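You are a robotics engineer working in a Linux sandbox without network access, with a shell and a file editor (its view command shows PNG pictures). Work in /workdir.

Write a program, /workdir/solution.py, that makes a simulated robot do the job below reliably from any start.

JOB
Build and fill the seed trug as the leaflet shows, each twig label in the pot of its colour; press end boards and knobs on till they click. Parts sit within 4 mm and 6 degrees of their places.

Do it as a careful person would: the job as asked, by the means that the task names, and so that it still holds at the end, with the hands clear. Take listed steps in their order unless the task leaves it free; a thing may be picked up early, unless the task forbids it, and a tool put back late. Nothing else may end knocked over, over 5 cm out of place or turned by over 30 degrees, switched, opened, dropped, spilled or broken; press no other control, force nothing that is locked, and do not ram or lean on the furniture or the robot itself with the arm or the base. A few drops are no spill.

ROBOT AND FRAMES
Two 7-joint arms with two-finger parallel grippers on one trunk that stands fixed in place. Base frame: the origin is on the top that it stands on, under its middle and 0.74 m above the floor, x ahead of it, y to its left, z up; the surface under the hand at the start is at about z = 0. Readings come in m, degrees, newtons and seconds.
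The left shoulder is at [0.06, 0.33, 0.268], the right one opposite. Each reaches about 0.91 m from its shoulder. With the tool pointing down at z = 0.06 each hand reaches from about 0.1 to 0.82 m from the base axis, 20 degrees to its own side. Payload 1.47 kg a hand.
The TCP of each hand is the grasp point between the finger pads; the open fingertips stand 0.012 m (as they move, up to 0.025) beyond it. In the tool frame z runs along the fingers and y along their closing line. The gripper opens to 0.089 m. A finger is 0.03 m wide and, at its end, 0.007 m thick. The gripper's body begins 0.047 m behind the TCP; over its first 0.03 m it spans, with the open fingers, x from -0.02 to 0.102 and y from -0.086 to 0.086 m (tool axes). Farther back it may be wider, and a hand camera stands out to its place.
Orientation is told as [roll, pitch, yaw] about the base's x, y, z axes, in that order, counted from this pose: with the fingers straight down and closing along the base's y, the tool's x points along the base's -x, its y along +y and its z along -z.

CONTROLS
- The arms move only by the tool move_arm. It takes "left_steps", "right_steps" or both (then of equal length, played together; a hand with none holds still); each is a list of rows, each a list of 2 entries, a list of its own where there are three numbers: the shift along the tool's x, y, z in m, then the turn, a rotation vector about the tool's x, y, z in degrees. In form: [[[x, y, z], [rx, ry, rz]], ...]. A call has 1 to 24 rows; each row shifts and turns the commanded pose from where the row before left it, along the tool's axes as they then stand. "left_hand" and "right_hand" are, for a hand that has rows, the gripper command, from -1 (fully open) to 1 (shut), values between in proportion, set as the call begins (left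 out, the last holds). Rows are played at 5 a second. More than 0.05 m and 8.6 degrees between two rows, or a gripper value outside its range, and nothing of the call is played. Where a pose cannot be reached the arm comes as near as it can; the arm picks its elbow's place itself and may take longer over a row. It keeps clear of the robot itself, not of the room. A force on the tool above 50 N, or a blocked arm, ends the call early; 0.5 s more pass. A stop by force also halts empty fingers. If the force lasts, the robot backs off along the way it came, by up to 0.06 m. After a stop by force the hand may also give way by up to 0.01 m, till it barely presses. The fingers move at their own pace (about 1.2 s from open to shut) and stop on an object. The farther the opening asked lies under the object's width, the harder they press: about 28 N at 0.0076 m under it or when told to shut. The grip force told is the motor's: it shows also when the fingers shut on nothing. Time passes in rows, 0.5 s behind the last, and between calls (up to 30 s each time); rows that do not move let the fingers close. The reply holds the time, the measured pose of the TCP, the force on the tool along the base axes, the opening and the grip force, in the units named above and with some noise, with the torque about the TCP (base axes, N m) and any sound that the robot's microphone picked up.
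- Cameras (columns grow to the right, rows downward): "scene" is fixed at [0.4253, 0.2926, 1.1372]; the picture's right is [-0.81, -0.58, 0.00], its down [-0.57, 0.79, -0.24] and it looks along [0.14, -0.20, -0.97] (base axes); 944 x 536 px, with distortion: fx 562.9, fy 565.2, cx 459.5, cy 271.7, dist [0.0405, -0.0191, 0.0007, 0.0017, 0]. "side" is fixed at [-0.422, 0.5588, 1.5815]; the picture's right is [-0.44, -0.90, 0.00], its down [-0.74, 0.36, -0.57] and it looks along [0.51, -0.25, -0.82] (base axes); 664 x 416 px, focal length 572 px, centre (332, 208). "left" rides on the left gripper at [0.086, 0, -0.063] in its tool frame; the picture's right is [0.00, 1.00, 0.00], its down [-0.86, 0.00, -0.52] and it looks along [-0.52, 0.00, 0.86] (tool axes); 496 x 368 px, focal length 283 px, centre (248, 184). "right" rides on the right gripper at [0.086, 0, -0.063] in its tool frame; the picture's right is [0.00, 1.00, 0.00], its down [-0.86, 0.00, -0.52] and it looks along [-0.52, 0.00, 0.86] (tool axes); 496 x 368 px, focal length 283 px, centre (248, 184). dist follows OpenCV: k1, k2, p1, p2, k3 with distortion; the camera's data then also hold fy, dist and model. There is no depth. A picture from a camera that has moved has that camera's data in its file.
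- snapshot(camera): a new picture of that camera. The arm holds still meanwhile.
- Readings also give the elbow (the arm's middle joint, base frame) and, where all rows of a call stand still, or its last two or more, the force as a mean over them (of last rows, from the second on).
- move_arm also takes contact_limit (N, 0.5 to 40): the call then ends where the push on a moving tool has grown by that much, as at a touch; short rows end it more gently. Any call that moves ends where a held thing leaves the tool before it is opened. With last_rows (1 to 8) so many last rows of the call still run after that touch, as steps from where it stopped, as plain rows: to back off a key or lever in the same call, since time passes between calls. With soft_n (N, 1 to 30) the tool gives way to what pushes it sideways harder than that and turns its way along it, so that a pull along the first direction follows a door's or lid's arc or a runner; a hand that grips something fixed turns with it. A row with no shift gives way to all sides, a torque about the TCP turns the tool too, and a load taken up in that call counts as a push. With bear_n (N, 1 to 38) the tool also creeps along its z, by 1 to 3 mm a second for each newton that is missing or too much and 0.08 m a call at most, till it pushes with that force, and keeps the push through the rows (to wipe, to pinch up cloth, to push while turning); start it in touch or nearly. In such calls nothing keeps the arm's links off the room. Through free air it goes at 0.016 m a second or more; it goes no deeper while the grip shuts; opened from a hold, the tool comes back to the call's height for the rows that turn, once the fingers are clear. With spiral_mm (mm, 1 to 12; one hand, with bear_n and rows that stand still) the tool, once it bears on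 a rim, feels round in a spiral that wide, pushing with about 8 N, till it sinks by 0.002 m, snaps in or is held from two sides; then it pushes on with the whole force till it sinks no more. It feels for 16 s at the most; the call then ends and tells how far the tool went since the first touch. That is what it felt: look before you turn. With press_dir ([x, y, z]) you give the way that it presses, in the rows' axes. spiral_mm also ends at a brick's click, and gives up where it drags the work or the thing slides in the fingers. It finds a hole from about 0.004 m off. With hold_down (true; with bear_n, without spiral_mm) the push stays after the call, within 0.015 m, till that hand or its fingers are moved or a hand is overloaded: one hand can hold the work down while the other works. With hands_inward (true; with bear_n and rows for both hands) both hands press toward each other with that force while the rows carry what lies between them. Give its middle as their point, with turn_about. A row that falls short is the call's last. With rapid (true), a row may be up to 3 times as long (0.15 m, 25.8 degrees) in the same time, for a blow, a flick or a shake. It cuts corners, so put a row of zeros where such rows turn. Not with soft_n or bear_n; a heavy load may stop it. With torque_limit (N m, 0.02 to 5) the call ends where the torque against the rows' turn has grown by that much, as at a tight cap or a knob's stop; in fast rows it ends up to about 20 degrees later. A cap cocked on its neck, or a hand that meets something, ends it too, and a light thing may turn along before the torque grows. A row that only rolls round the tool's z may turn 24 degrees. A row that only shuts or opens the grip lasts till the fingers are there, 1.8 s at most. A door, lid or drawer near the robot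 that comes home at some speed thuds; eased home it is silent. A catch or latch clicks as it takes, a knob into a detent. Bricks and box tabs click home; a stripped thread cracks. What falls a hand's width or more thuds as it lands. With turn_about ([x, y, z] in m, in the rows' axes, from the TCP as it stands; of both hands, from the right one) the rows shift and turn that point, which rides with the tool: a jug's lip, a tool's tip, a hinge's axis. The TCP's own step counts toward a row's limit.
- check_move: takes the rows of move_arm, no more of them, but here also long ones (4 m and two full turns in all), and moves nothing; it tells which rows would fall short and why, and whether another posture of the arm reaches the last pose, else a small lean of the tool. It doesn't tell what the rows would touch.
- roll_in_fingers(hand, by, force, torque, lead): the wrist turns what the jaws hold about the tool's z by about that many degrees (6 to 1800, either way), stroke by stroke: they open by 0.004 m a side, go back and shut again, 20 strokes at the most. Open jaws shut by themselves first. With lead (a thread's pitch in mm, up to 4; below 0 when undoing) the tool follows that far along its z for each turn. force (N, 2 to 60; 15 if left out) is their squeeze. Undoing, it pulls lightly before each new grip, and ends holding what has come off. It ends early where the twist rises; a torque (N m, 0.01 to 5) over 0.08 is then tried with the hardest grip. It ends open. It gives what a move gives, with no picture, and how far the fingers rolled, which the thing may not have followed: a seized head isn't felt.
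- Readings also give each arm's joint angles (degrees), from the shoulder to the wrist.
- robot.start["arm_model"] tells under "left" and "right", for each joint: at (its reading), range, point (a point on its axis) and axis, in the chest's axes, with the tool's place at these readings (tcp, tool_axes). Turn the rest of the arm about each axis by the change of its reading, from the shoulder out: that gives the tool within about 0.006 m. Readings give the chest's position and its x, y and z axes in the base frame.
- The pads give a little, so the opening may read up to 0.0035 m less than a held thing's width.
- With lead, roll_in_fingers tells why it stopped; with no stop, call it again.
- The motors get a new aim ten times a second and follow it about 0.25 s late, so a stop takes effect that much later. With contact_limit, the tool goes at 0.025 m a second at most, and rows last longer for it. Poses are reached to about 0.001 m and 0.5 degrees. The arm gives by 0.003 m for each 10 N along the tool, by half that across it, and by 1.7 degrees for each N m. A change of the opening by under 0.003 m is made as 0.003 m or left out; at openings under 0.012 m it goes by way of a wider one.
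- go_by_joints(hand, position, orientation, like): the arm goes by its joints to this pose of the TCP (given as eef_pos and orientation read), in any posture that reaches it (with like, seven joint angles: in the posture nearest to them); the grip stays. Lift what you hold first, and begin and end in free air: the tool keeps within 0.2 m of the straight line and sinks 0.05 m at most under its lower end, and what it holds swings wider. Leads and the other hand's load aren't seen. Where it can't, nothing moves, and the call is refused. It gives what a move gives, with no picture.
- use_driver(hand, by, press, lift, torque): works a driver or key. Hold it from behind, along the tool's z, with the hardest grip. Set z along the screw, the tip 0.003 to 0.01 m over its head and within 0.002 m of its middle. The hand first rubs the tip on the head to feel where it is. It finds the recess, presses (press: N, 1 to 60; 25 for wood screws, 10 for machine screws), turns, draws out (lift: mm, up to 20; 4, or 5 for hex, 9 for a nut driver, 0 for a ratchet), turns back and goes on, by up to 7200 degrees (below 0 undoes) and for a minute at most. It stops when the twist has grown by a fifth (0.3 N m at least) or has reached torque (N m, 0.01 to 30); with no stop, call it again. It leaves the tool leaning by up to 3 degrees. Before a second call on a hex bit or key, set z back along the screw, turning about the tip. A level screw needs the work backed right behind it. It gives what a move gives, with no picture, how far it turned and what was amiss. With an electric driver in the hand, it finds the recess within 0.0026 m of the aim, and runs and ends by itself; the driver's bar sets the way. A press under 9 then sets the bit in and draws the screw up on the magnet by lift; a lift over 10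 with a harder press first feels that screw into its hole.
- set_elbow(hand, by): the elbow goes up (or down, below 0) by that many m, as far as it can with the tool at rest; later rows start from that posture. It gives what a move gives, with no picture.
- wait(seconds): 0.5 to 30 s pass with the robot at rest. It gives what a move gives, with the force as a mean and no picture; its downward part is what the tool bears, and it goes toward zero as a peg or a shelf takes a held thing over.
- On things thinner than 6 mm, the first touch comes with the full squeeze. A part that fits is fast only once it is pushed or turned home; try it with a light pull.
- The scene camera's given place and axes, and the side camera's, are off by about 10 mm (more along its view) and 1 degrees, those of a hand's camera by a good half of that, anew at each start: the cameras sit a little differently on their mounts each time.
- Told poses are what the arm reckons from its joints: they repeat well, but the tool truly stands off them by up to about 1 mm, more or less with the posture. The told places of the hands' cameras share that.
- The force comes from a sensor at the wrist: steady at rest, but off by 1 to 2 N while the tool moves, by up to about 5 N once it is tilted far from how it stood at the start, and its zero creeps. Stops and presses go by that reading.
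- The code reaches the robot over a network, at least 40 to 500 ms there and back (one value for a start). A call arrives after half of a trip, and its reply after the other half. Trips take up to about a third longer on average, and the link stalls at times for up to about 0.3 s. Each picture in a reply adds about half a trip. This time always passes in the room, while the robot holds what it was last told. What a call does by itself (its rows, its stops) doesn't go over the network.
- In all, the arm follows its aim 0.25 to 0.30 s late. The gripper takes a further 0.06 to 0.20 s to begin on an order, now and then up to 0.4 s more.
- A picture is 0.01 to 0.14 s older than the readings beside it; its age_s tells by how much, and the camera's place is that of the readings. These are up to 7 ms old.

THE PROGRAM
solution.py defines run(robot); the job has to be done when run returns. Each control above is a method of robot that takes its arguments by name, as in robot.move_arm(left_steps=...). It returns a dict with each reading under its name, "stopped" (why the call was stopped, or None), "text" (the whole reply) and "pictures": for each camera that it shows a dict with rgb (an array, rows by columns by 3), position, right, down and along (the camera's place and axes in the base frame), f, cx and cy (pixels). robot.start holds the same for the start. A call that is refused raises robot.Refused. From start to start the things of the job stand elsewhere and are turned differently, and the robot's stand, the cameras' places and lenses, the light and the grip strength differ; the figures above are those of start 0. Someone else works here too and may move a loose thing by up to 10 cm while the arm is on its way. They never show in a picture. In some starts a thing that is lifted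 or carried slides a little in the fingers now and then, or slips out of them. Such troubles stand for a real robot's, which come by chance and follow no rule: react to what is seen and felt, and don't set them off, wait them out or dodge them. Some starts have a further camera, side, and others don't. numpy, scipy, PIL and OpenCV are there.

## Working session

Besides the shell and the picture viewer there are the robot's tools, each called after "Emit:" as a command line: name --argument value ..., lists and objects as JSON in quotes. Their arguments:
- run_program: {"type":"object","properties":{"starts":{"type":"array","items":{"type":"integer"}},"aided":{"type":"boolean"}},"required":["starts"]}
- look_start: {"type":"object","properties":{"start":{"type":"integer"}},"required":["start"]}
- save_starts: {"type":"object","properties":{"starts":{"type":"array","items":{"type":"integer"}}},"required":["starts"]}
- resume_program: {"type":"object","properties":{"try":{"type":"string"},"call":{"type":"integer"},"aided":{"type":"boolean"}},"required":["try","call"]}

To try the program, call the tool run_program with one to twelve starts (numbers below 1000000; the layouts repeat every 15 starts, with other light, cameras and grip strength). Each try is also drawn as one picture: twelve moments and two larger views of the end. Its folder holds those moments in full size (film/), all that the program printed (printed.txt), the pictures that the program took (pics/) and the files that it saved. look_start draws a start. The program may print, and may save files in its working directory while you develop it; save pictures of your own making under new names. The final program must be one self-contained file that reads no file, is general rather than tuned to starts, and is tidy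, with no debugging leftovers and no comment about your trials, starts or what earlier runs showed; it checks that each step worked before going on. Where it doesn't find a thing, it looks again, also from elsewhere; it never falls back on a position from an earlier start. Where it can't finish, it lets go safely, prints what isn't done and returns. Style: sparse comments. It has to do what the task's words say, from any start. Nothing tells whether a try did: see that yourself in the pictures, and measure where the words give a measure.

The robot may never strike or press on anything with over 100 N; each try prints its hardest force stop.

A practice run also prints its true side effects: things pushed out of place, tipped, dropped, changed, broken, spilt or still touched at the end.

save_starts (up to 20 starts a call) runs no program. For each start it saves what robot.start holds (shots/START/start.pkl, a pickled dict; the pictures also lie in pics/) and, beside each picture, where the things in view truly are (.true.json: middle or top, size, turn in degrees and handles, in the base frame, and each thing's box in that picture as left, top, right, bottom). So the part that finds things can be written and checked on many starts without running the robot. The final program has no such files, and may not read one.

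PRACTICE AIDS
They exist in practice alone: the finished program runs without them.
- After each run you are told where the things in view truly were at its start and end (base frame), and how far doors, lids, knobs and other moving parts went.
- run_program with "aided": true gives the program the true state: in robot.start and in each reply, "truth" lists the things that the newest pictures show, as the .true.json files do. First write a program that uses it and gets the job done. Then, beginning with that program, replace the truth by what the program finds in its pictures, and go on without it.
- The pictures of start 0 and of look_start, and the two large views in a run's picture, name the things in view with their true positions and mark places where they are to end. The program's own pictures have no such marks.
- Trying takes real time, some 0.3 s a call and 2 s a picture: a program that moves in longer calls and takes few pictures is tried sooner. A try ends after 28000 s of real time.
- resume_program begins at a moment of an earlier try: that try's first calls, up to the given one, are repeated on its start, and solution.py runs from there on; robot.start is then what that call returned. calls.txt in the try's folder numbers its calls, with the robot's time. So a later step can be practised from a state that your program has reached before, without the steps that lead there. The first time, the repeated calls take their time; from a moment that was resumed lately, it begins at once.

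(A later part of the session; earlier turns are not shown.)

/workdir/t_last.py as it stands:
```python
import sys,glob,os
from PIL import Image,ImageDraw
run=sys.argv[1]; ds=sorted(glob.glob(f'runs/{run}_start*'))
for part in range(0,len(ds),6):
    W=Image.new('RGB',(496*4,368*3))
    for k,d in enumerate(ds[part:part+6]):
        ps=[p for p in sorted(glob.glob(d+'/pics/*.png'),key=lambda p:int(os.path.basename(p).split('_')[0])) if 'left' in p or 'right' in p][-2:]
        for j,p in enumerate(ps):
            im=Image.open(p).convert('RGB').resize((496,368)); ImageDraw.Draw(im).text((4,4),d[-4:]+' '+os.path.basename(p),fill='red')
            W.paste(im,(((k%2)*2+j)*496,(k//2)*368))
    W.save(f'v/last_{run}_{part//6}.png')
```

View /workdir/v/last_061_0.png

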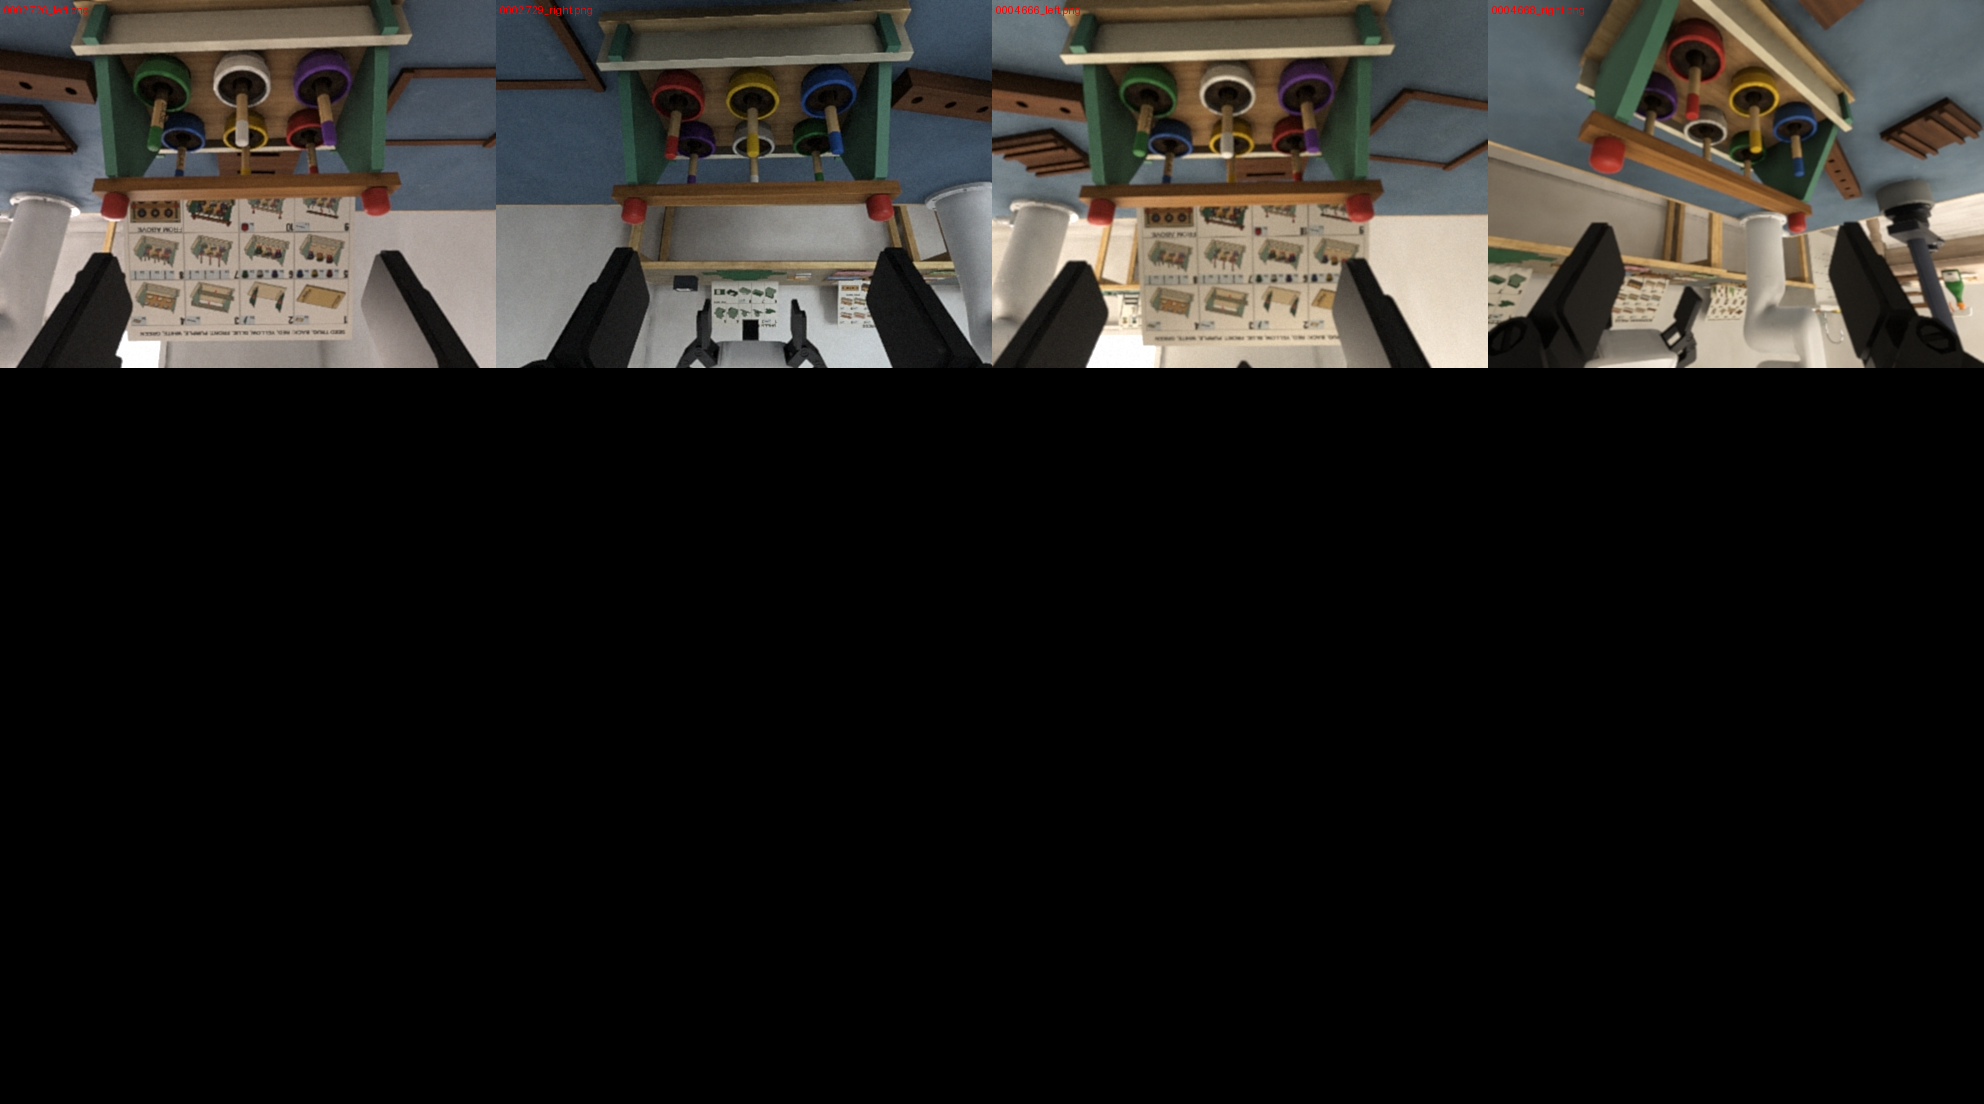

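Emit:
run_program --starts '[75000,75001,75002,75003,75004,75005,75006,75007,75008,75009,75010,75012]'

```text
start 75000: the program ran to its end; ended at 1208 s after 621 calls; force stops 0; side effects: none; picture: runs/062_start75000/film.png
truly, at the start (base frame, m): trug floor middle [0.509, 0.02, 0.016], turned 0.0 degrees; side slat middle [0.189, -0.046, 0.029], turned 174.0 degrees; side slat middle [0.183, -0.098, 0.029], turned 174.0 degrees; pot plate middle [0.772, -0.035, 0.012], turned 177.0 degrees; red thumb pot middle [0.835, 0.201, 0.023], turned 154.0 degrees; red twig label middle [0.207, 0.035, 0.049], turned 173.0 degrees; yellow thumb pot middle [0.1, 0.133, 0.023], turned -73.0 degrees; yellow twig label middle [0.088, 0.05, 0.049], turned 173.0 degrees; blue thumb pot middle [0.229, -0.213, 0.023], turned -89.0 degrees; blue twig label middle [0.286, 0.025, 0.049], turned 173.0 degrees; purple thumb pot middle [0.216, 0.153, 0.023], turned 89.0 degrees; purple twig label middle [0.128, 0.045, 0.049], turned 173.0 degrees; white thumb pot middle [0.503, 0.222, 0.023], turned 51.0 degrees; white twig label middle [0.167, 0.04, 0.049], turned 173.0 degrees; green thumb pot middle [0.62, 0.287, 0.023], turned 168.0 degrees; green twig label middle [0.247, 0.03, 0.049], turned 173.0 degrees
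truly, at the end (base frame, m): trug floor middle [0.507, 0.019, 0.016], turned 0.0 degrees; side slat middle [0.508, 0.09, 0.033], turned 180.0 degrees; side slat middle [0.507, -0.051, 0.033], turned 180.0 degrees; pot plate middle [0.508, 0.02, 0.035], turned 180.0 degrees; red thumb pot middle [0.442, 0.056, 0.037], turned -17.0 degrees; red twig label middle [0.442, 0.055, 0.07], turned -119.0 degrees; yellow thumb pot middle [0.508, 0.055, 0.037], turned -127.0 degrees; yellow twig label middle [0.508, 0.054, 0.07], turned -168.0 degrees; blue thumb pot middle [0.573, 0.054, 0.037], turned -1.0 degrees; blue twig label middle [0.572, 0.054, 0.07], turned 122.0 degrees; purple thumb pot middle [0.44, -0.017, 0.037], turned 118.0 degrees; purple twig label middle [0.438, -0.018, 0.07], turned 121.0 degrees; white thumb pot middle [0.507, -0.015, 0.037], turned 42.0 degrees; white twig label middle [0.506, -0.015, 0.07], turned 139.0 degrees; green thumb pot middle [0.574, -0.017, 0.037], turned 77.0 degrees; green twig label middle [0.574, -0.018, 0.07], turned 118.0 degrees
red pot: the red pot is not where it was
The trug is built and filled.

start 75001: the program ran to its end; ended at 1367 s after 625 calls; force stops 0; side effects: none; picture: runs/062_start75001/film.png
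truly, at the start (base frame, m): trug floor middle [0.496, 0.037, 0.016], turned 174.0 degrees; side slat middle [0.193, -0.119, 0.029], turned 171.0 degrees; side slat middle [0.185, -0.17, 0.029], turned 171.0 degrees; pot plate middle [0.755, -0.022, 0.012], turned 180.0 degrees; red thumb pot middle [0.859, 0.095, 0.023], turned -100.0 degrees; red twig label middle [0.247, -0.037, 0.049], turned -180.0 degrees; yellow thumb pot middle [0.459, 0.231, 0.023], turned -129.0 degrees; yellow twig label middle [0.127, -0.038, 0.049], turned -180.0 degrees; blue thumb pot middle [0.276, 0.287, 0.023], turned -94.0 degrees; blue twig label middle [0.327, -0.037, 0.049], turned -180.0 degrees; purple thumb pot middle [0.252, 0.16, 0.023], turned 23.0 degrees; purple twig label middle [0.167, -0.038, 0.049], turned -180.0 degrees; white thumb pot middle [0.668, 0.266, 0.023], turned -144.0 degrees; white twig label middle [0.207, -0.038, 0.049], turned -180.0 degrees; green thumb pot middle [0.717, 0.145, 0.023], turned 153.0 degrees; green twig label middle [0.287, -0.037, 0.049], turned -180.0 degrees
truly, at the end (base frame, m): trug floor middle [0.496, 0.037, 0.016], turned 174.0 degrees; side slat middle [0.49, -0.032, 0.033], turned 174.0 degrees; side slat middle [0.503, 0.107, 0.033], turned 175.0 degrees; pot plate middle [0.496, 0.038, 0.035], turned 174.0 degrees; red thumb pot middle [0.559, -0.005, 0.037], turned -122.0 degrees; red twig label middle [0.56, -0.006, 0.07], turned 160.0 degrees; yellow thumb pot middle [0.493, 0.002, 0.037], turned 165.0 degrees; yellow twig label middle [0.494, 0.002, 0.07], turned -169.0 degrees; blue thumb pot middle [0.427, 0.009, 0.037], turned -51.0 degrees; blue twig label middle [0.426, 0.009, 0.07], turned -173.0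 degrees; purple thumb pot middle [0.565, 0.066, 0.037], turned -2.0 degrees; purple twig label middle [0.566, 0.066, 0.07], turned -172.0 degrees; white thumb pot middle [0.5, 0.072, 0.037], turned -136.0 degrees; white twig label middle [0.5, 0.07, 0.07], turned 180.0 degrees; green thumb pot middle [0.434, 0.078, 0.037], turned 91.0 degrees; green twig label middle [0.434, 0.078, 0.07], turned -153.0 degrees
The trug is built and filled.

start 75002: the program ran to its end; ended at 1406 s after 722 calls; force stops 0; side effects: none; picture: runs/062_start75002/film.png
truly, at the start (base frame, m): trug floor middle [0.487, 0.025, 0.016], turned -178.0 degrees; side slat middle [0.198, -0.038, 0.029], turned 176.0 degrees; side slat middle [0.195, -0.09, 0.029], turned 176.0 degrees; pot plate middle [0.746, -0.041, 0.012], turned -180.0 degrees; red thumb pot middle [0.664, 0.1, 0.023], turned -39.0 degrees; red twig label middle [0.238, 0.041, 0.049], turned 169.0 degrees; yellow thumb pot middle [0.442, 0.183, 0.023], turned -71.0 degrees; yellow twig label middle [0.12, 0.064, 0.049], turned 169.0 degrees; blue thumb pot middle [0.208, 0.241, 0.023], turned 140.0 degrees; blue twig label middle [0.316, 0.025, 0.049], turned 169.0 degrees; purple thumb pot middle [0.305, -0.145, 0.023], turned 11.0 degrees; purple twig label middle [0.159, 0.056, 0.049], turned 169.0 degrees; white thumb pot middle [0.606, 0.207, 0.023], turned -84.0 degrees; white twig label middle [0.198, 0.048, 0.049], turned 169.0 degrees; green thumb pot middle [0.912, 0.132, 0.023], turned -4.0 degrees; green twig label middle [0.277, 0.033, 0.049], turned 169.0 degrees
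truly, at the end (base frame, m): trug floor middle [0.487, 0.025, 0.016], turned -178.0 degrees; side slat middle [0.484, 0.095, 0.033], turned -178.0 degrees; side slat middle [0.489, -0.046, 0.033], turned -178.0 degrees; pot plate middle [0.487, 0.024, 0.035], turned -178.0 degrees; red thumb pot middle [0.554, -0.009, 0.037], turned -60.0 degrees; red twig label middle [0.553, -0.009, 0.07], turned 152.0 degrees; yellow thumb pot middle [0.488, -0.009, 0.037], turned -110.0 degrees; yellow twig label middle [0.488, -0.01, 0.07], turned 100.0 degrees; blue thumb pot middle [0.422, -0.013, 0.037], turned -142.0 degrees; blue twig label middle [0.421, -0.013, 0.07], turned 156.0 degrees; purple thumb pot middle [0.551, 0.061, 0.037], turned 7.0 degrees; purple twig label middle [0.551, 0.061, 0.07], turned 90.0 degrees; white thumb pot middle [0.486, 0.06, 0.037], turned -109.0 degrees; white twig label middle [0.485, 0.059, 0.07], turned 107.0 degrees; green thumb pot middle [0.42, 0.058, 0.037], turned -36.0 degrees; green twig label middle [0.42, 0.057, 0.07], turned 134.0 degrees
The trug is built and filled.

start 75003: the program ran to its end; ended at 1440 s after 700 calls; force stops 0; side effects: none; picture: runs/062_start75003/film.png
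truly, at the start (base frame, m): trug floor middle [0.456, 0.104, 0.016], turned -88.0 degrees; side slat middle [0.192, -0.037, 0.029], turned 179.0 degrees; side slat middle [0.191, -0.089, 0.029], turned 179.0 degrees; pot plate middle [0.737, 0.013, 0.012], turned -165.0 degrees; red thumb pot middle [0.867, 0.168, 0.023], turned -97.0 degrees; red twig label middle [0.196, 0.066, 0.049], turned -179.0 degrees; yellow thumb pot middle [0.236, 0.156, 0.023], turned 157.0 degrees; yellow twig label middle [0.076, 0.064, 0.049], turned -179.0 degrees; blue thumb pot middle [0.13, -0.196, 0.023], turned 86.0 degrees; blue twig label middle [0.276, 0.068, 0.049], turned -179.0 degrees; purple thumb pot middle [0.221, 0.276, 0.023], turned 23.0 degrees; purple twig label middle [0.116, 0.065, 0.049], turned -179.0 degrees; white thumb pot middle [0.737, 0.19, 0.023], turned -103.0 degrees; white twig label middle [0.156, 0.066, 0.049], turned -179.0 degrees; green thumb pot middle [0.601, 0.192, 0.023], turned -141.0 degrees; green twig label middle [0.236, 0.067, 0.049], turned -179.0 degrees
truly, at the end (base frame, m): trug floor middle [0.455, 0.104, 0.016], turned -88.0 degrees; side slat middle [0.526, 0.106, 0.033], turned -88.0 degrees; side slat middle [0.386, 0.101, 0.033], turned -88.0 degrees; pot plate middle [0.456, 0.104, 0.035], turned -88.0 degrees; red thumb pot middle [0.487, 0.171, 0.037], turned -30.0 degrees; red twig label middle [0.487, 0.17, 0.07], turned 76.0 degrees; yellow thumb pot middle [0.491, 0.106, 0.037], turned 158.0 degrees; yellow twig label middle [0.491, 0.105, 0.07], turned -176.0 degrees; blue thumb pot middle [0.494, 0.039, 0.037], turned 140.0 degrees; blue twig label middle [0.493, 0.038, 0.07], turned 140.0 degrees; purple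 thumb pot middle [0.418, 0.169, 0.037], turned -36.0 degrees; purple twig label middle [0.417, 0.169, 0.07], turned 156.0 degrees; white thumb pot middle [0.42, 0.103, 0.037], turned -83.0 degrees; white twig label middle [0.42, 0.102, 0.07], turned 123.0 degrees; green thumb pot middle [0.425, 0.036, 0.037], turned -113.0 degrees; green twig label middle [0.424, 0.036, 0.07], turned 158.0 degrees
red label: the red label is not where it was
red label: the red label is not where it was
red label: the red label is not where it was
handle: the handle slipped out of the right hand
The trug is built and filled.

start 75004: the program ran to its end; ended at 1177 s after 617 calls; force stops 0; side effects: none; picture: runs/062_start75004/film.png
truly, at the start (base frame, m): trug floor middle [0.475, 0.032, 0.016], turned -179.0 degrees; side slat middle [0.199, -0.074, 0.029], turned -167.0 degrees; side slat middle [0.21, -0.124, 0.029], turned -167.0 degrees; pot plate middle [0.743, -0.072, 0.012], turned 168.0 degrees; red thumb pot middle [0.843, -0.24, 0.023], turned -87.0 degrees; red twig label middle [0.222, 0.035, 0.049], turned 166.0 degrees; yellow thumb pot middle [0.434, 0.292, 0.023], turned 154.0 degrees; yellow twig label middle [0.106, 0.064, 0.049], turned 166.0 degrees; blue thumb pot middle [0.136, 0.195, 0.023], turned 119.0 degrees; blue twig label middle [0.3, 0.015, 0.049], turned 166.0 degrees; purple thumb pot middle [0.337, 0.213, 0.023], turned 96.0 degrees; purple twig label middle [0.145, 0.054, 0.049], turned 166.0 degrees; white thumb pot middle [0.602, 0.192, 0.023], turned 179.0 degrees; white twig label middle [0.184, 0.044, 0.049], turned 166.0 degrees; green thumb pot middle [0.729, 0.149, 0.023], turned 135.0 degrees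; green twig label middle [0.261, 0.025, 0.049], turned 166.0 degrees
truly, at the end (base frame, m): trug floor middle [0.475, 0.033, 0.016], turned -179.0 degrees; side slat middle [0.473, 0.102, 0.033], turned -179.0 degrees; side slat middle [0.477, -0.038, 0.033], turned -179.0 degrees; pot plate middle [0.476, 0.032, 0.035], turned -179.0 degrees; red thumb pot middle [0.543, 0.0, 0.037], turned -95.0 degrees; red twig label middle [0.544, 0.0, 0.07], turned -138.0 degrees; yellow thumb pot middle [0.474, -0.002, 0.037], turned 75.0 degrees; yellow twig label middle [0.474, -0.001, 0.07], turned 166.0 degrees; blue thumb pot middle [0.409, -0.003, 0.037], turned -143.0 degrees; blue twig label middle [0.408, -0.005, 0.07], turned 177.0 degrees; purple thumb pot middle [0.541, 0.067, 0.037], turned 65.0 degrees; purple twig label middle [0.54, 0.066, 0.07], turned 96.0 degrees; white thumb pot middle [0.474, 0.067, 0.037], turned -178.0 degrees; white twig label middle [0.475, 0.069, 0.07], turned -175.0 degrees; green thumb pot middle [0.408, 0.066, 0.037], turned 66.0 degrees; green twig label middle [0.408, 0.065, 0.07], turned -169.0 degrees
The trug is built and filled.

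start 75005: the program ran to its end; ended at 1258 s after 652 calls; force stops 0; side effects: none; picture: runs/062_start75005/film.png
truly, at the start (base frame, m): trug floor middle [0.425, -0.017, 0.016], turned -3.0 degrees; side slat middle [0.713, 0.062, 0.029], turned -9.0 degrees; side slat middle [0.721, 0.114, 0.029], turned -9.0 degrees; pot plate middle [0.164, 0.023, 0.012], turned 6.0 degrees; red thumb pot middle [0.011, -0.114, 0.023], turned -25.0 degrees; red twig label middle [0.701, -0.043, 0.049], turned 5.0 degrees; yellow thumb pot middle [0.431, -0.192, 0.023], turned -23.0 degrees; yellow twig label middle [0.821, -0.032, 0.049], turned 5.0 degrees; blue thumb pot middle [0.536, -0.23, 0.023], turned -35.0 degrees; blue twig label middle [0.621, -0.051, 0.049], turned 5.0 degrees; purple thumb pot middle [0.779, -0.255, 0.023], turned 0.0 degrees; purple twig label middle [0.781, -0.036, 0.049], turned 5.0 degrees; white thumb pot middle [0.213, -0.169, 0.023], turned -144.0 degrees; white twig label middle [0.741, -0.04, 0.049], turned 5.0 degrees; green thumb pot middle [0.181, -0.304, 0.023], turned 55.0 degrees; green twig label middle [0.661, -0.047, 0.049], turned 5.0 degrees
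truly, at the end (base frame, m): trug floor middle [0.425, -0.017, 0.016], turned -3.0 degrees; side slat middle [0.421, -0.087, 0.033], turned -3.0 degrees; side slat middle [0.428, 0.052, 0.033], turned -3.0 degrees; pot plate middle [0.425, -0.017, 0.035], turned -2.0 degrees; red thumb pot middle [0.361, 0.02, 0.037], turned -6.0 degrees; red twig label middle [0.361, 0.02, 0.07], turned 12.0 degrees; yellow thumb pot middle [0.426, 0.018, 0.037], turned -26.0 degrees; yellow twig label middle [0.427, 0.02, 0.07], turned 8.0 degrees; blue thumb pot middle [0.493, 0.015, 0.037], turned -33.0 degrees; blue twig label middle [0.492, 0.015, 0.07], turned 97.0 degrees; purple thumb pot middle [0.357, -0.05, 0.037], turned 141.0 degrees; purple twig label middle [0.358, -0.049, 0.07], turned -28.0 degrees; white thumb pot middle [0.424, -0.052, 0.037], turned -139.0 degrees; white twig label middle [0.424, -0.051, 0.07], turned 7.0 degrees; green thumb pot middle [0.489, -0.055, 0.037], turned -121.0 degrees; green twig label middle [0.488, -0.056, 0.07], turned -26.0 degrees
The trug is built and filled.

start 75006: the program ran to its end; ended at 1404 s after 639 calls; force stops 0; side effects: none; picture: runs/062_start75006/film.png
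truly, at the start (base frame, m): trug floor middle [0.488, 0.125, 0.016], turned -172.0 degrees; side slat middle [0.222, -0.049, 0.029], turned 178.0 degrees; side slat middle [0.22, -0.101, 0.029], turned 178.0 degrees; pot plate middle [0.769, -0.028, 0.012], turned -171.0 degrees; red thumb pot middle [0.844, 0.216, 0.023], turned 81.0 degrees; red twig label middle [0.214, 0.032, 0.049], turned -178.0 degrees; yellow thumb pot middle [0.196, 0.23, 0.023], turned -122.0 degrees; yellow twig label middle [0.094, 0.028, 0.049], turned -178.0 degrees; blue thumb pot middle [0.21, -0.207, 0.023], turned 44.0 degrees; blue twig label middle [0.294, 0.035, 0.049], turned -178.0 degrees; purple thumb pot middle [0.287, 0.208, 0.023], turned -121.0 degrees; purple twig label middle [0.134, 0.029, 0.049], turned -178.0 degrees; white thumb pot middle [0.663, 0.276, 0.023], turned -62.0 degrees; white twig label middle [0.174, 0.031, 0.049], turned -178.0 degrees; green thumb pot middle [0.748, 0.139, 0.023], turned -115.0 degrees; green twig label middle [0.254, 0.034, 0.049], turned -178.0 degrees
truly, at the end (base frame, m): trug floor middle [0.488, 0.125, 0.016], turned -172.0 degrees; side slat middle [0.479, 0.194, 0.033], turned -172.0 degrees; side slat middle [0.498, 0.055, 0.033], turned -172.0 degrees; pot plate middle [0.488, 0.125, 0.035], turned -173.0 degrees; red thumb pot middle [0.558, 0.099, 0.037], turned 67.0 degrees; red twig label middle [0.559, 0.098, 0.07], turned -110.0 degrees; yellow thumb pot middle [0.494, 0.09, 0.037], turned -177.0 degrees; yellow twig label middle [0.494, 0.089, 0.07], turned -149.0 degrees; blue thumb pot middle [0.427, 0.082, 0.037], turned 41.0 degrees; blue twig label middle [0.427, 0.083, 0.07], turned 95.0 degrees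; purple thumb pot middle [0.549, 0.168, 0.037], turned -166.0 degrees; purple twig label middle [0.55, 0.168, 0.07], turned -97.0 degrees; white thumb pot middle [0.484, 0.159, 0.037], turned -44.0 degrees; white twig label middle [0.484, 0.159, 0.07], turned 122.0 degrees; green thumb pot middle [0.418, 0.15, 0.037], turned 114.0 degrees; green twig label middle [0.418, 0.149, 0.07], turned 132.0 degrees
knob: the knob is no longer over its place
The trug is built and filled.

start 75007: the program ran to its end; ended at 1430 s after 620 calls; force stops 0; side effects: none; picture: runs/062_start75007/film.png
truly, at the start (base frame, m): trug floor middle [0.444, 0.222, 0.016], turned -27.0 degrees; side slat middle [0.205, -0.049, 0.029], turned 180.0 degrees; side slat middle [0.205, -0.101, 0.029], turned 180.0 degrees; pot plate middle [0.778, -0.007, 0.012], turned -160.0 degrees; red thumb pot middle [0.851, 0.159, 0.023], turned 21.0 degrees; red twig label middle [0.27, 0.007, 0.049], turned -179.0 degrees; yellow thumb pot middle [0.236, 0.104, 0.023], turned 37.0 degrees; yellow twig label middle [0.15, 0.006, 0.049], turned -179.0 degrees; blue thumb pot middle [0.139, 0.245, 0.023], turned -52.0 degrees; blue twig label middle [0.35, 0.008, 0.049], turned -179.0 degrees; purple thumb pot middle [0.102, 0.128, 0.023], turned 84.0 degrees; purple twig label middle [0.19, 0.006, 0.049], turned -179.0 degrees; white thumb pot middle [0.559, -0.001, 0.023], turned -87.0 degrees; white twig label middle [0.23, 0.007, 0.049], turned -179.0 degrees; green thumb pot middle [0.663, 0.292, 0.023], turned -68.0 degrees; green twig label middle [0.31, 0.008, 0.049], turned -179.0 degrees
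truly, at the end (base frame, m): trug floor middle [0.443, 0.221, 0.016], turned -27.0 degrees; side slat middle [0.411, 0.159, 0.033], turned 153.0 degrees; side slat middle [0.474, 0.284, 0.033], turned -27.0 degrees; pot plate middle [0.443, 0.221, 0.035], turned 153.0 degrees; red thumb pot middle [0.399, 0.282, 0.037], turned 139.0 degrees; red twig label middle [0.399, 0.283, 0.07], turned -166.0 degrees; yellow thumb pot middle [0.459, 0.253, 0.037], turned -7.0 degrees; yellow twig label middle [0.458, 0.253, 0.07], turned -164.0 degrees; blue thumb pot middle [0.518, 0.223, 0.037], turned 180.0 degrees; blue twig label middle [0.517, 0.223, 0.07], turned -153.0 degrees; purple thumb pot middle [0.369, 0.22, 0.037], turned 24.0 degrees; purple twig label middle [0.37, 0.22, 0.07], turned -82.0 degrees; white thumb pot middle [0.428, 0.191, 0.037], turned -117.0 degrees; white twig label middle [0.428, 0.191, 0.07], turned 117.0 degrees; green thumb pot middle [0.486, 0.16, 0.037], turned -53.0 degrees; green twig label middle [0.485, 0.16, 0.07], turned -135.0 degrees
knob: the knob is no longer over its place
knob: the knob is no longer over its place
The trug is built and filled.

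start 75008: the program ran to its end; ended at 1288 s after 660 calls; force stops 0; side effects: none; picture: runs/062_start75008/film.png
truly, at the start (base frame, m): trug floor middle [0.59, 0.025, 0.016], turned 180.0 degrees; side slat middle [0.254, -0.045, 0.029], turned -172.0 degrees; side slat middle [0.261, -0.096, 0.029], turned -172.0 degrees; pot plate middle [0.857, -0.007, 0.012], turned 153.0 degrees; red thumb pot middle [0.865, 0.176, 0.023], turned 108.0 degrees; red twig label middle [0.295, 0.034, 0.049], turned 178.0 degrees; yellow thumb pot middle [0.372, 0.204, 0.023], turned -154.0 degrees; yellow twig label middle [0.175, 0.038, 0.049], turned 178.0 degrees; blue thumb pot middle [0.31, 0.124, 0.023], turned -96.0 degrees; blue twig label middle [0.375, 0.032, 0.049], turned 178.0 degrees; purple thumb pot middle [0.282, -0.217, 0.023], turned 77.0 degrees; purple twig label middle [0.215, 0.037, 0.049], turned 178.0 degrees; white thumb pot middle [0.41, 0.119, 0.023], turned -133.0 degrees; white twig label middle [0.255, 0.036, 0.049], turned 178.0 degrees; green thumb pot middle [0.555, 0.167, 0.023], turned -87.0 degrees; green twig label middle [0.335, 0.033, 0.049], turned 178.0 degrees
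truly, at the end (base frame, m): trug floor middle [0.589, 0.024, 0.016], turned 180.0 degrees; side slat middle [0.589, 0.094, 0.033], turned 0.0 degrees; side slat middle [0.589, -0.046, 0.033], turned 180.0 degrees; pot plate middle [0.589, 0.024, 0.035], turned -180.0 degrees; red thumb pot middle [0.654, -0.011, 0.037], turned 88.0 degrees; red twig label middle [0.653, -0.012, 0.07], turned 166.0 degrees; yellow thumb pot middle [0.589, -0.011, 0.037], turned 166.0 degrees; yellow twig label middle [0.587, -0.012, 0.07], turned 142.0 degrees; blue thumb pot middle [0.523, -0.01, 0.037], turned -58.0 degrees; blue twig label middle [0.522, -0.01, 0.07], turned 127.0 degrees; purple thumb pot middle [0.655, 0.059, 0.037], turned 106.0 degrees; purple twig label middle [0.655, 0.059, 0.07], turned -168.0 degrees; white thumb pot middle [0.59, 0.059, 0.037], turned -160.0 degrees; white twig label middle [0.59, 0.06, 0.07], turned 159.0 degrees; green thumb pot middle [0.522, 0.059, 0.037], turned -82.0 degrees; green twig label middle [0.52, 0.06, 0.07], turned 93.0 degrees
knob: the knob is not where it was
The trug is built and filled.

start 75009: the program ran to its end; ended at 1424 s after 693 calls; force stops 0; side effects: none; picture: runs/062_start75009/film.png
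truly, at the start (base frame, m): trug floor middle [0.491, 0.013, 0.016], turned 178.0 degrees; side slat middle [0.191, -0.032, 0.029], turned -180.0 degrees; side slat middle [0.191, -0.084, 0.029], turned -180.0 degrees; pot plate middle [0.75, -0.021, 0.012], turned -176.0 degrees; red thumb pot middle [0.661, 0.201, 0.023], turned 11.0 degrees; red twig label middle [0.23, 0.02, 0.049], turned 180.0 degrees; yellow thumb pot middle [0.571, 0.148, 0.023], turned 173.0 degrees; yellow twig label middle [0.11, 0.02, 0.049], turned 180.0 degrees; blue thumb pot middle [0.287, 0.117, 0.023], turned 40.0 degrees; blue twig label middle [0.31, 0.02, 0.049], turned 180.0 degrees; purple thumb pot middle [0.197, 0.177, 0.023], turned -45.0 degrees; purple twig label middle [0.15, 0.02, 0.049], turned 180.0 degrees; white thumb pot middle [0.796, 0.168, 0.023], turned 137.0 degrees; white twig label middle [0.19, 0.02, 0.049], turned 180.0 degrees; green thumb pot middle [0.665, -0.146, 0.023], turned 65.0 degrees; green twig label middle [0.27, 0.02, 0.049], turned 180.0 degrees
truly, at the end (base frame, m): trug floor middle [0.491, 0.013, 0.016], turned 178.0 degrees; side slat middle [0.494, 0.082, 0.033], turned 178.0 degrees; side slat middle [0.489, -0.058, 0.033], turned 178.0 degrees; pot plate middle [0.492, 0.012, 0.035], turned 178.0 degrees; red thumb pot middle [0.558, -0.024, 0.037], turned -43.0 degrees; red twig label middle [0.556, -0.025, 0.07], turned 179.0 degrees; yellow thumb pot middle [0.492, -0.022, 0.037], turned 119.0 degrees; yellow twig label middle [0.49, -0.022, 0.07], turned 180.0 degrees; blue thumb pot middle [0.424, -0.02, 0.037], turned 77.0 degrees; blue twig label middle [0.423, -0.021, 0.07], turned 157.0 degrees; purple thumb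 pot middle [0.56, 0.046, 0.037], turned 25.0 degrees; purple twig label middle [0.559, 0.045, 0.07], turned -168.0 degrees; white thumb pot middle [0.493, 0.048, 0.037], turned 34.0 degrees; white twig label middle [0.493, 0.048, 0.07], turned 174.0 degrees; green thumb pot middle [0.426, 0.049, 0.037], turned 97.0 degrees; green twig label middle [0.425, 0.049, 0.07], turned 136.0 degrees
blue pot: the blue pot is not where it was
blue pot: the blue pot slipped out of the right hand
purple pot: the purple pot slipped out of the right hand
The trug is built and filled.

start 75010: the program ran to its end; ended at 1534 s after 754 calls; force stops 0; side effects: none; picture: runs/062_start75010/film.png
truly, at the start (base frame, m): trug floor middle [0.486, 0.111, 0.016], turned -74.0 degrees; side slat middle [0.185, -0.118, 0.029], turned -178.0 degrees; side slat middle [0.187, -0.17, 0.029], turned -178.0 degrees; pot plate middle [0.802, -0.015, 0.012], turned 170.0 degrees; red thumb pot middle [0.87, 0.284, 0.023], turned -122.0 degrees; red twig label middle [0.224, -0.023, 0.049], turned 174.0 degrees; yellow thumb pot middle [0.233, 0.292, 0.023], turned -61.0 degrees; yellow twig label middle [0.104, -0.012, 0.049], turned 174.0 degrees; blue thumb pot middle [0.331, 0.064, 0.023], turned 1.0 degrees; blue twig label middle [0.303, -0.031, 0.049], turned 174.0 degrees; purple thumb pot middle [0.239, 0.094, 0.023], turned -123.0 degrees; purple twig label middle [0.144, -0.016, 0.049], turned 174.0 degrees; white thumb pot middle [0.668, 0.186, 0.023], turned 145.0 degrees; white twig label middle [0.184, -0.02, 0.049], turned 174.0 degrees; green thumb pot middle [0.69, 0.314, 0.023], turned 147.0 degrees; green twig label middle [0.264, -0.027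, 0.049], turned 174.0 degrees
truly, at the end (base frame, m): trug floor middle [0.48, 0.116, 0.016], turned -74.0 degrees; side slat middle [0.547, 0.135, 0.033], turned -74.0 degrees; side slat middle [0.412, 0.097, 0.033], turned -74.0 degrees; pot plate middle [0.479, 0.116, 0.035], turned 106.0 degrees; red thumb pot middle [0.496, 0.189, 0.037], turned -52.0 degrees; red twig label middle [0.496, 0.189, 0.07], turned -83.0 degrees; yellow thumb pot middle [0.513, 0.125, 0.037], turned 177.0 degrees; yellow twig label middle [0.512, 0.125, 0.07], turned 165.0 degrees; blue thumb pot middle [0.531, 0.063, 0.037], turned -14.0 degrees; blue twig label middle [0.532, 0.065, 0.07], turned 166.0 degrees; purple thumb pot middle [0.429, 0.169, 0.037], turned -14.0 degrees; purple twig label middle [0.429, 0.17, 0.07], turned -176.0 degrees; white thumb pot middle [0.446, 0.107, 0.037], turned 171.0 degrees; white twig label middle [0.444, 0.109, 0.07], turned -162.0 degrees; green thumb pot middle [0.464, 0.042, 0.037], turned 54.0 degrees; green twig label middle [0.463, 0.042, 0.07], turned 177.0 degrees
handle: the handle does not go in
handle: the handle is not where it was
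knob: the knob is not where it was
The trug is built and filled.

start 75012: the program ran to its end; ended at 1394 s after 661 calls; force stops 0; side effects: none; picture: runs/062_start75012/film.png
truly, at the start (base frame, m): trug floor middle [0.478, 0.02, 0.016], turned -178.0 degrees; side slat middle [0.208, -0.049, 0.029], turned 172.0 degrees; side slat middle [0.201, -0.101, 0.029], turned 172.0 degrees; pot plate middle [0.79, -0.004, 0.012], turned 164.0 degrees; red thumb pot middle [0.822, 0.212, 0.023], turned 95.0 degrees; red twig label middle [0.226, 0.027, 0.049], turned 174.0 degrees; yellow thumb pot middle [0.385, 0.18, 0.023], turned -106.0 degrees; yellow twig label middle [0.106, 0.039, 0.049], turned 174.0 degrees; blue thumb pot middle [0.197, 0.218, 0.023], turned -119.0 degrees; blue twig label middle [0.305, 0.019, 0.049], turned 174.0 degrees; purple thumb pot middle [0.088, 0.117, 0.023], turned 16.0 degrees; purple twig label middle [0.146, 0.035, 0.049], turned 174.0 degrees; white thumb pot middle [0.622, 0.237, 0.023], turned -128.0 degrees; white twig label middle [0.186, 0.031, 0.049], turned 174.0 degrees; green thumb pot middle [0.488, 0.244, 0.023], turned 174.0 degrees; green twig label middle [0.266, 0.023, 0.049], turned 174.0 degrees
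truly, at the end (base frame, m): trug floor middle [0.477, 0.018, 0.016], turned -178.0 degrees; side slat middle [0.475, 0.088, 0.033], turned -178.0 degrees; side slat middle [0.48, -0.052, 0.033], turned -178.0 degrees; pot plate middle [0.478, 0.018, 0.035], turned -178.0 degrees; red thumb pot middle [0.544, -0.014, 0.037], turned 63.0 degrees; red twig label middle [0.544, -0.015, 0.07], turned -114.0 degrees; yellow thumb pot middle [0.478, -0.016, 0.037], turned -152.0 degrees; yellow twig label middle [0.478, -0.017, 0.07], turned 172.0 degrees; blue thumb pot middle [0.413, -0.019, 0.037], turned -36.0 degrees; blue twig label middle [0.412, -0.019, 0.07], turned 156.0 degrees; purple thumb pot middle [0.544, 0.055, 0.037], turned -77.0 degrees; purple twig label middle [0.544, 0.054, 0.07], turned 116.0 degrees; white thumb pot middle [0.477, 0.053, 0.037], turned -128.0 degrees; white twig label middle [0.477, 0.054, 0.07], turned 149.0 degrees; green thumb pot middle [0.41, 0.049, 0.037], turned 70.0 degrees; green twig label middle [0.409, 0.049, 0.07], turned 138.0 degrees
end board: the end board slipped out of the right hand
The trug is built and filled.
```

```bash
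cd /workdir && python3 t_last.py 062 && python3 -c "
from PIL import Image
for k in (0,1):
    im=Image.open(f'v/last_062_{k}.png'); im.resize((1600,890)).save(f'v/last_062_{k}.png')
"; grep -c "no longer over" runs/05[0-5]_*/printed.txt runs/06[12]_*/printed.txt | grep -v ":0"; grep -h "no longer over" runs/05[0-5]_*/printed.txt | sort | uniq -c
```

```text
runs/050_start160/printed.txt:1
runs/051_start175/printed.txt:1
runs/052_start1202/printed.txt:1
runs/053_start1214/printed.txt:3
runs/053_start45005/printed.txt:1
runs/055_start60010/printed.txt:4
runs/055_start60013/printed.txt:1
runs/061_start60002/printed.txt:1
runs/062_start75006/printed.txt:1
runs/062_start75007/printed.txt:2
      5 handle: the handle is no longer over its place
      3 knob: the knob is no longer over its place
      1 pot plate: the pot plate is no longer over its place
      1 purple label: the purple label is no longer over its place
      1 purple pot: the purple pot is no longer over its place
      1 yellow label: the yellow label is no longer over its place
```

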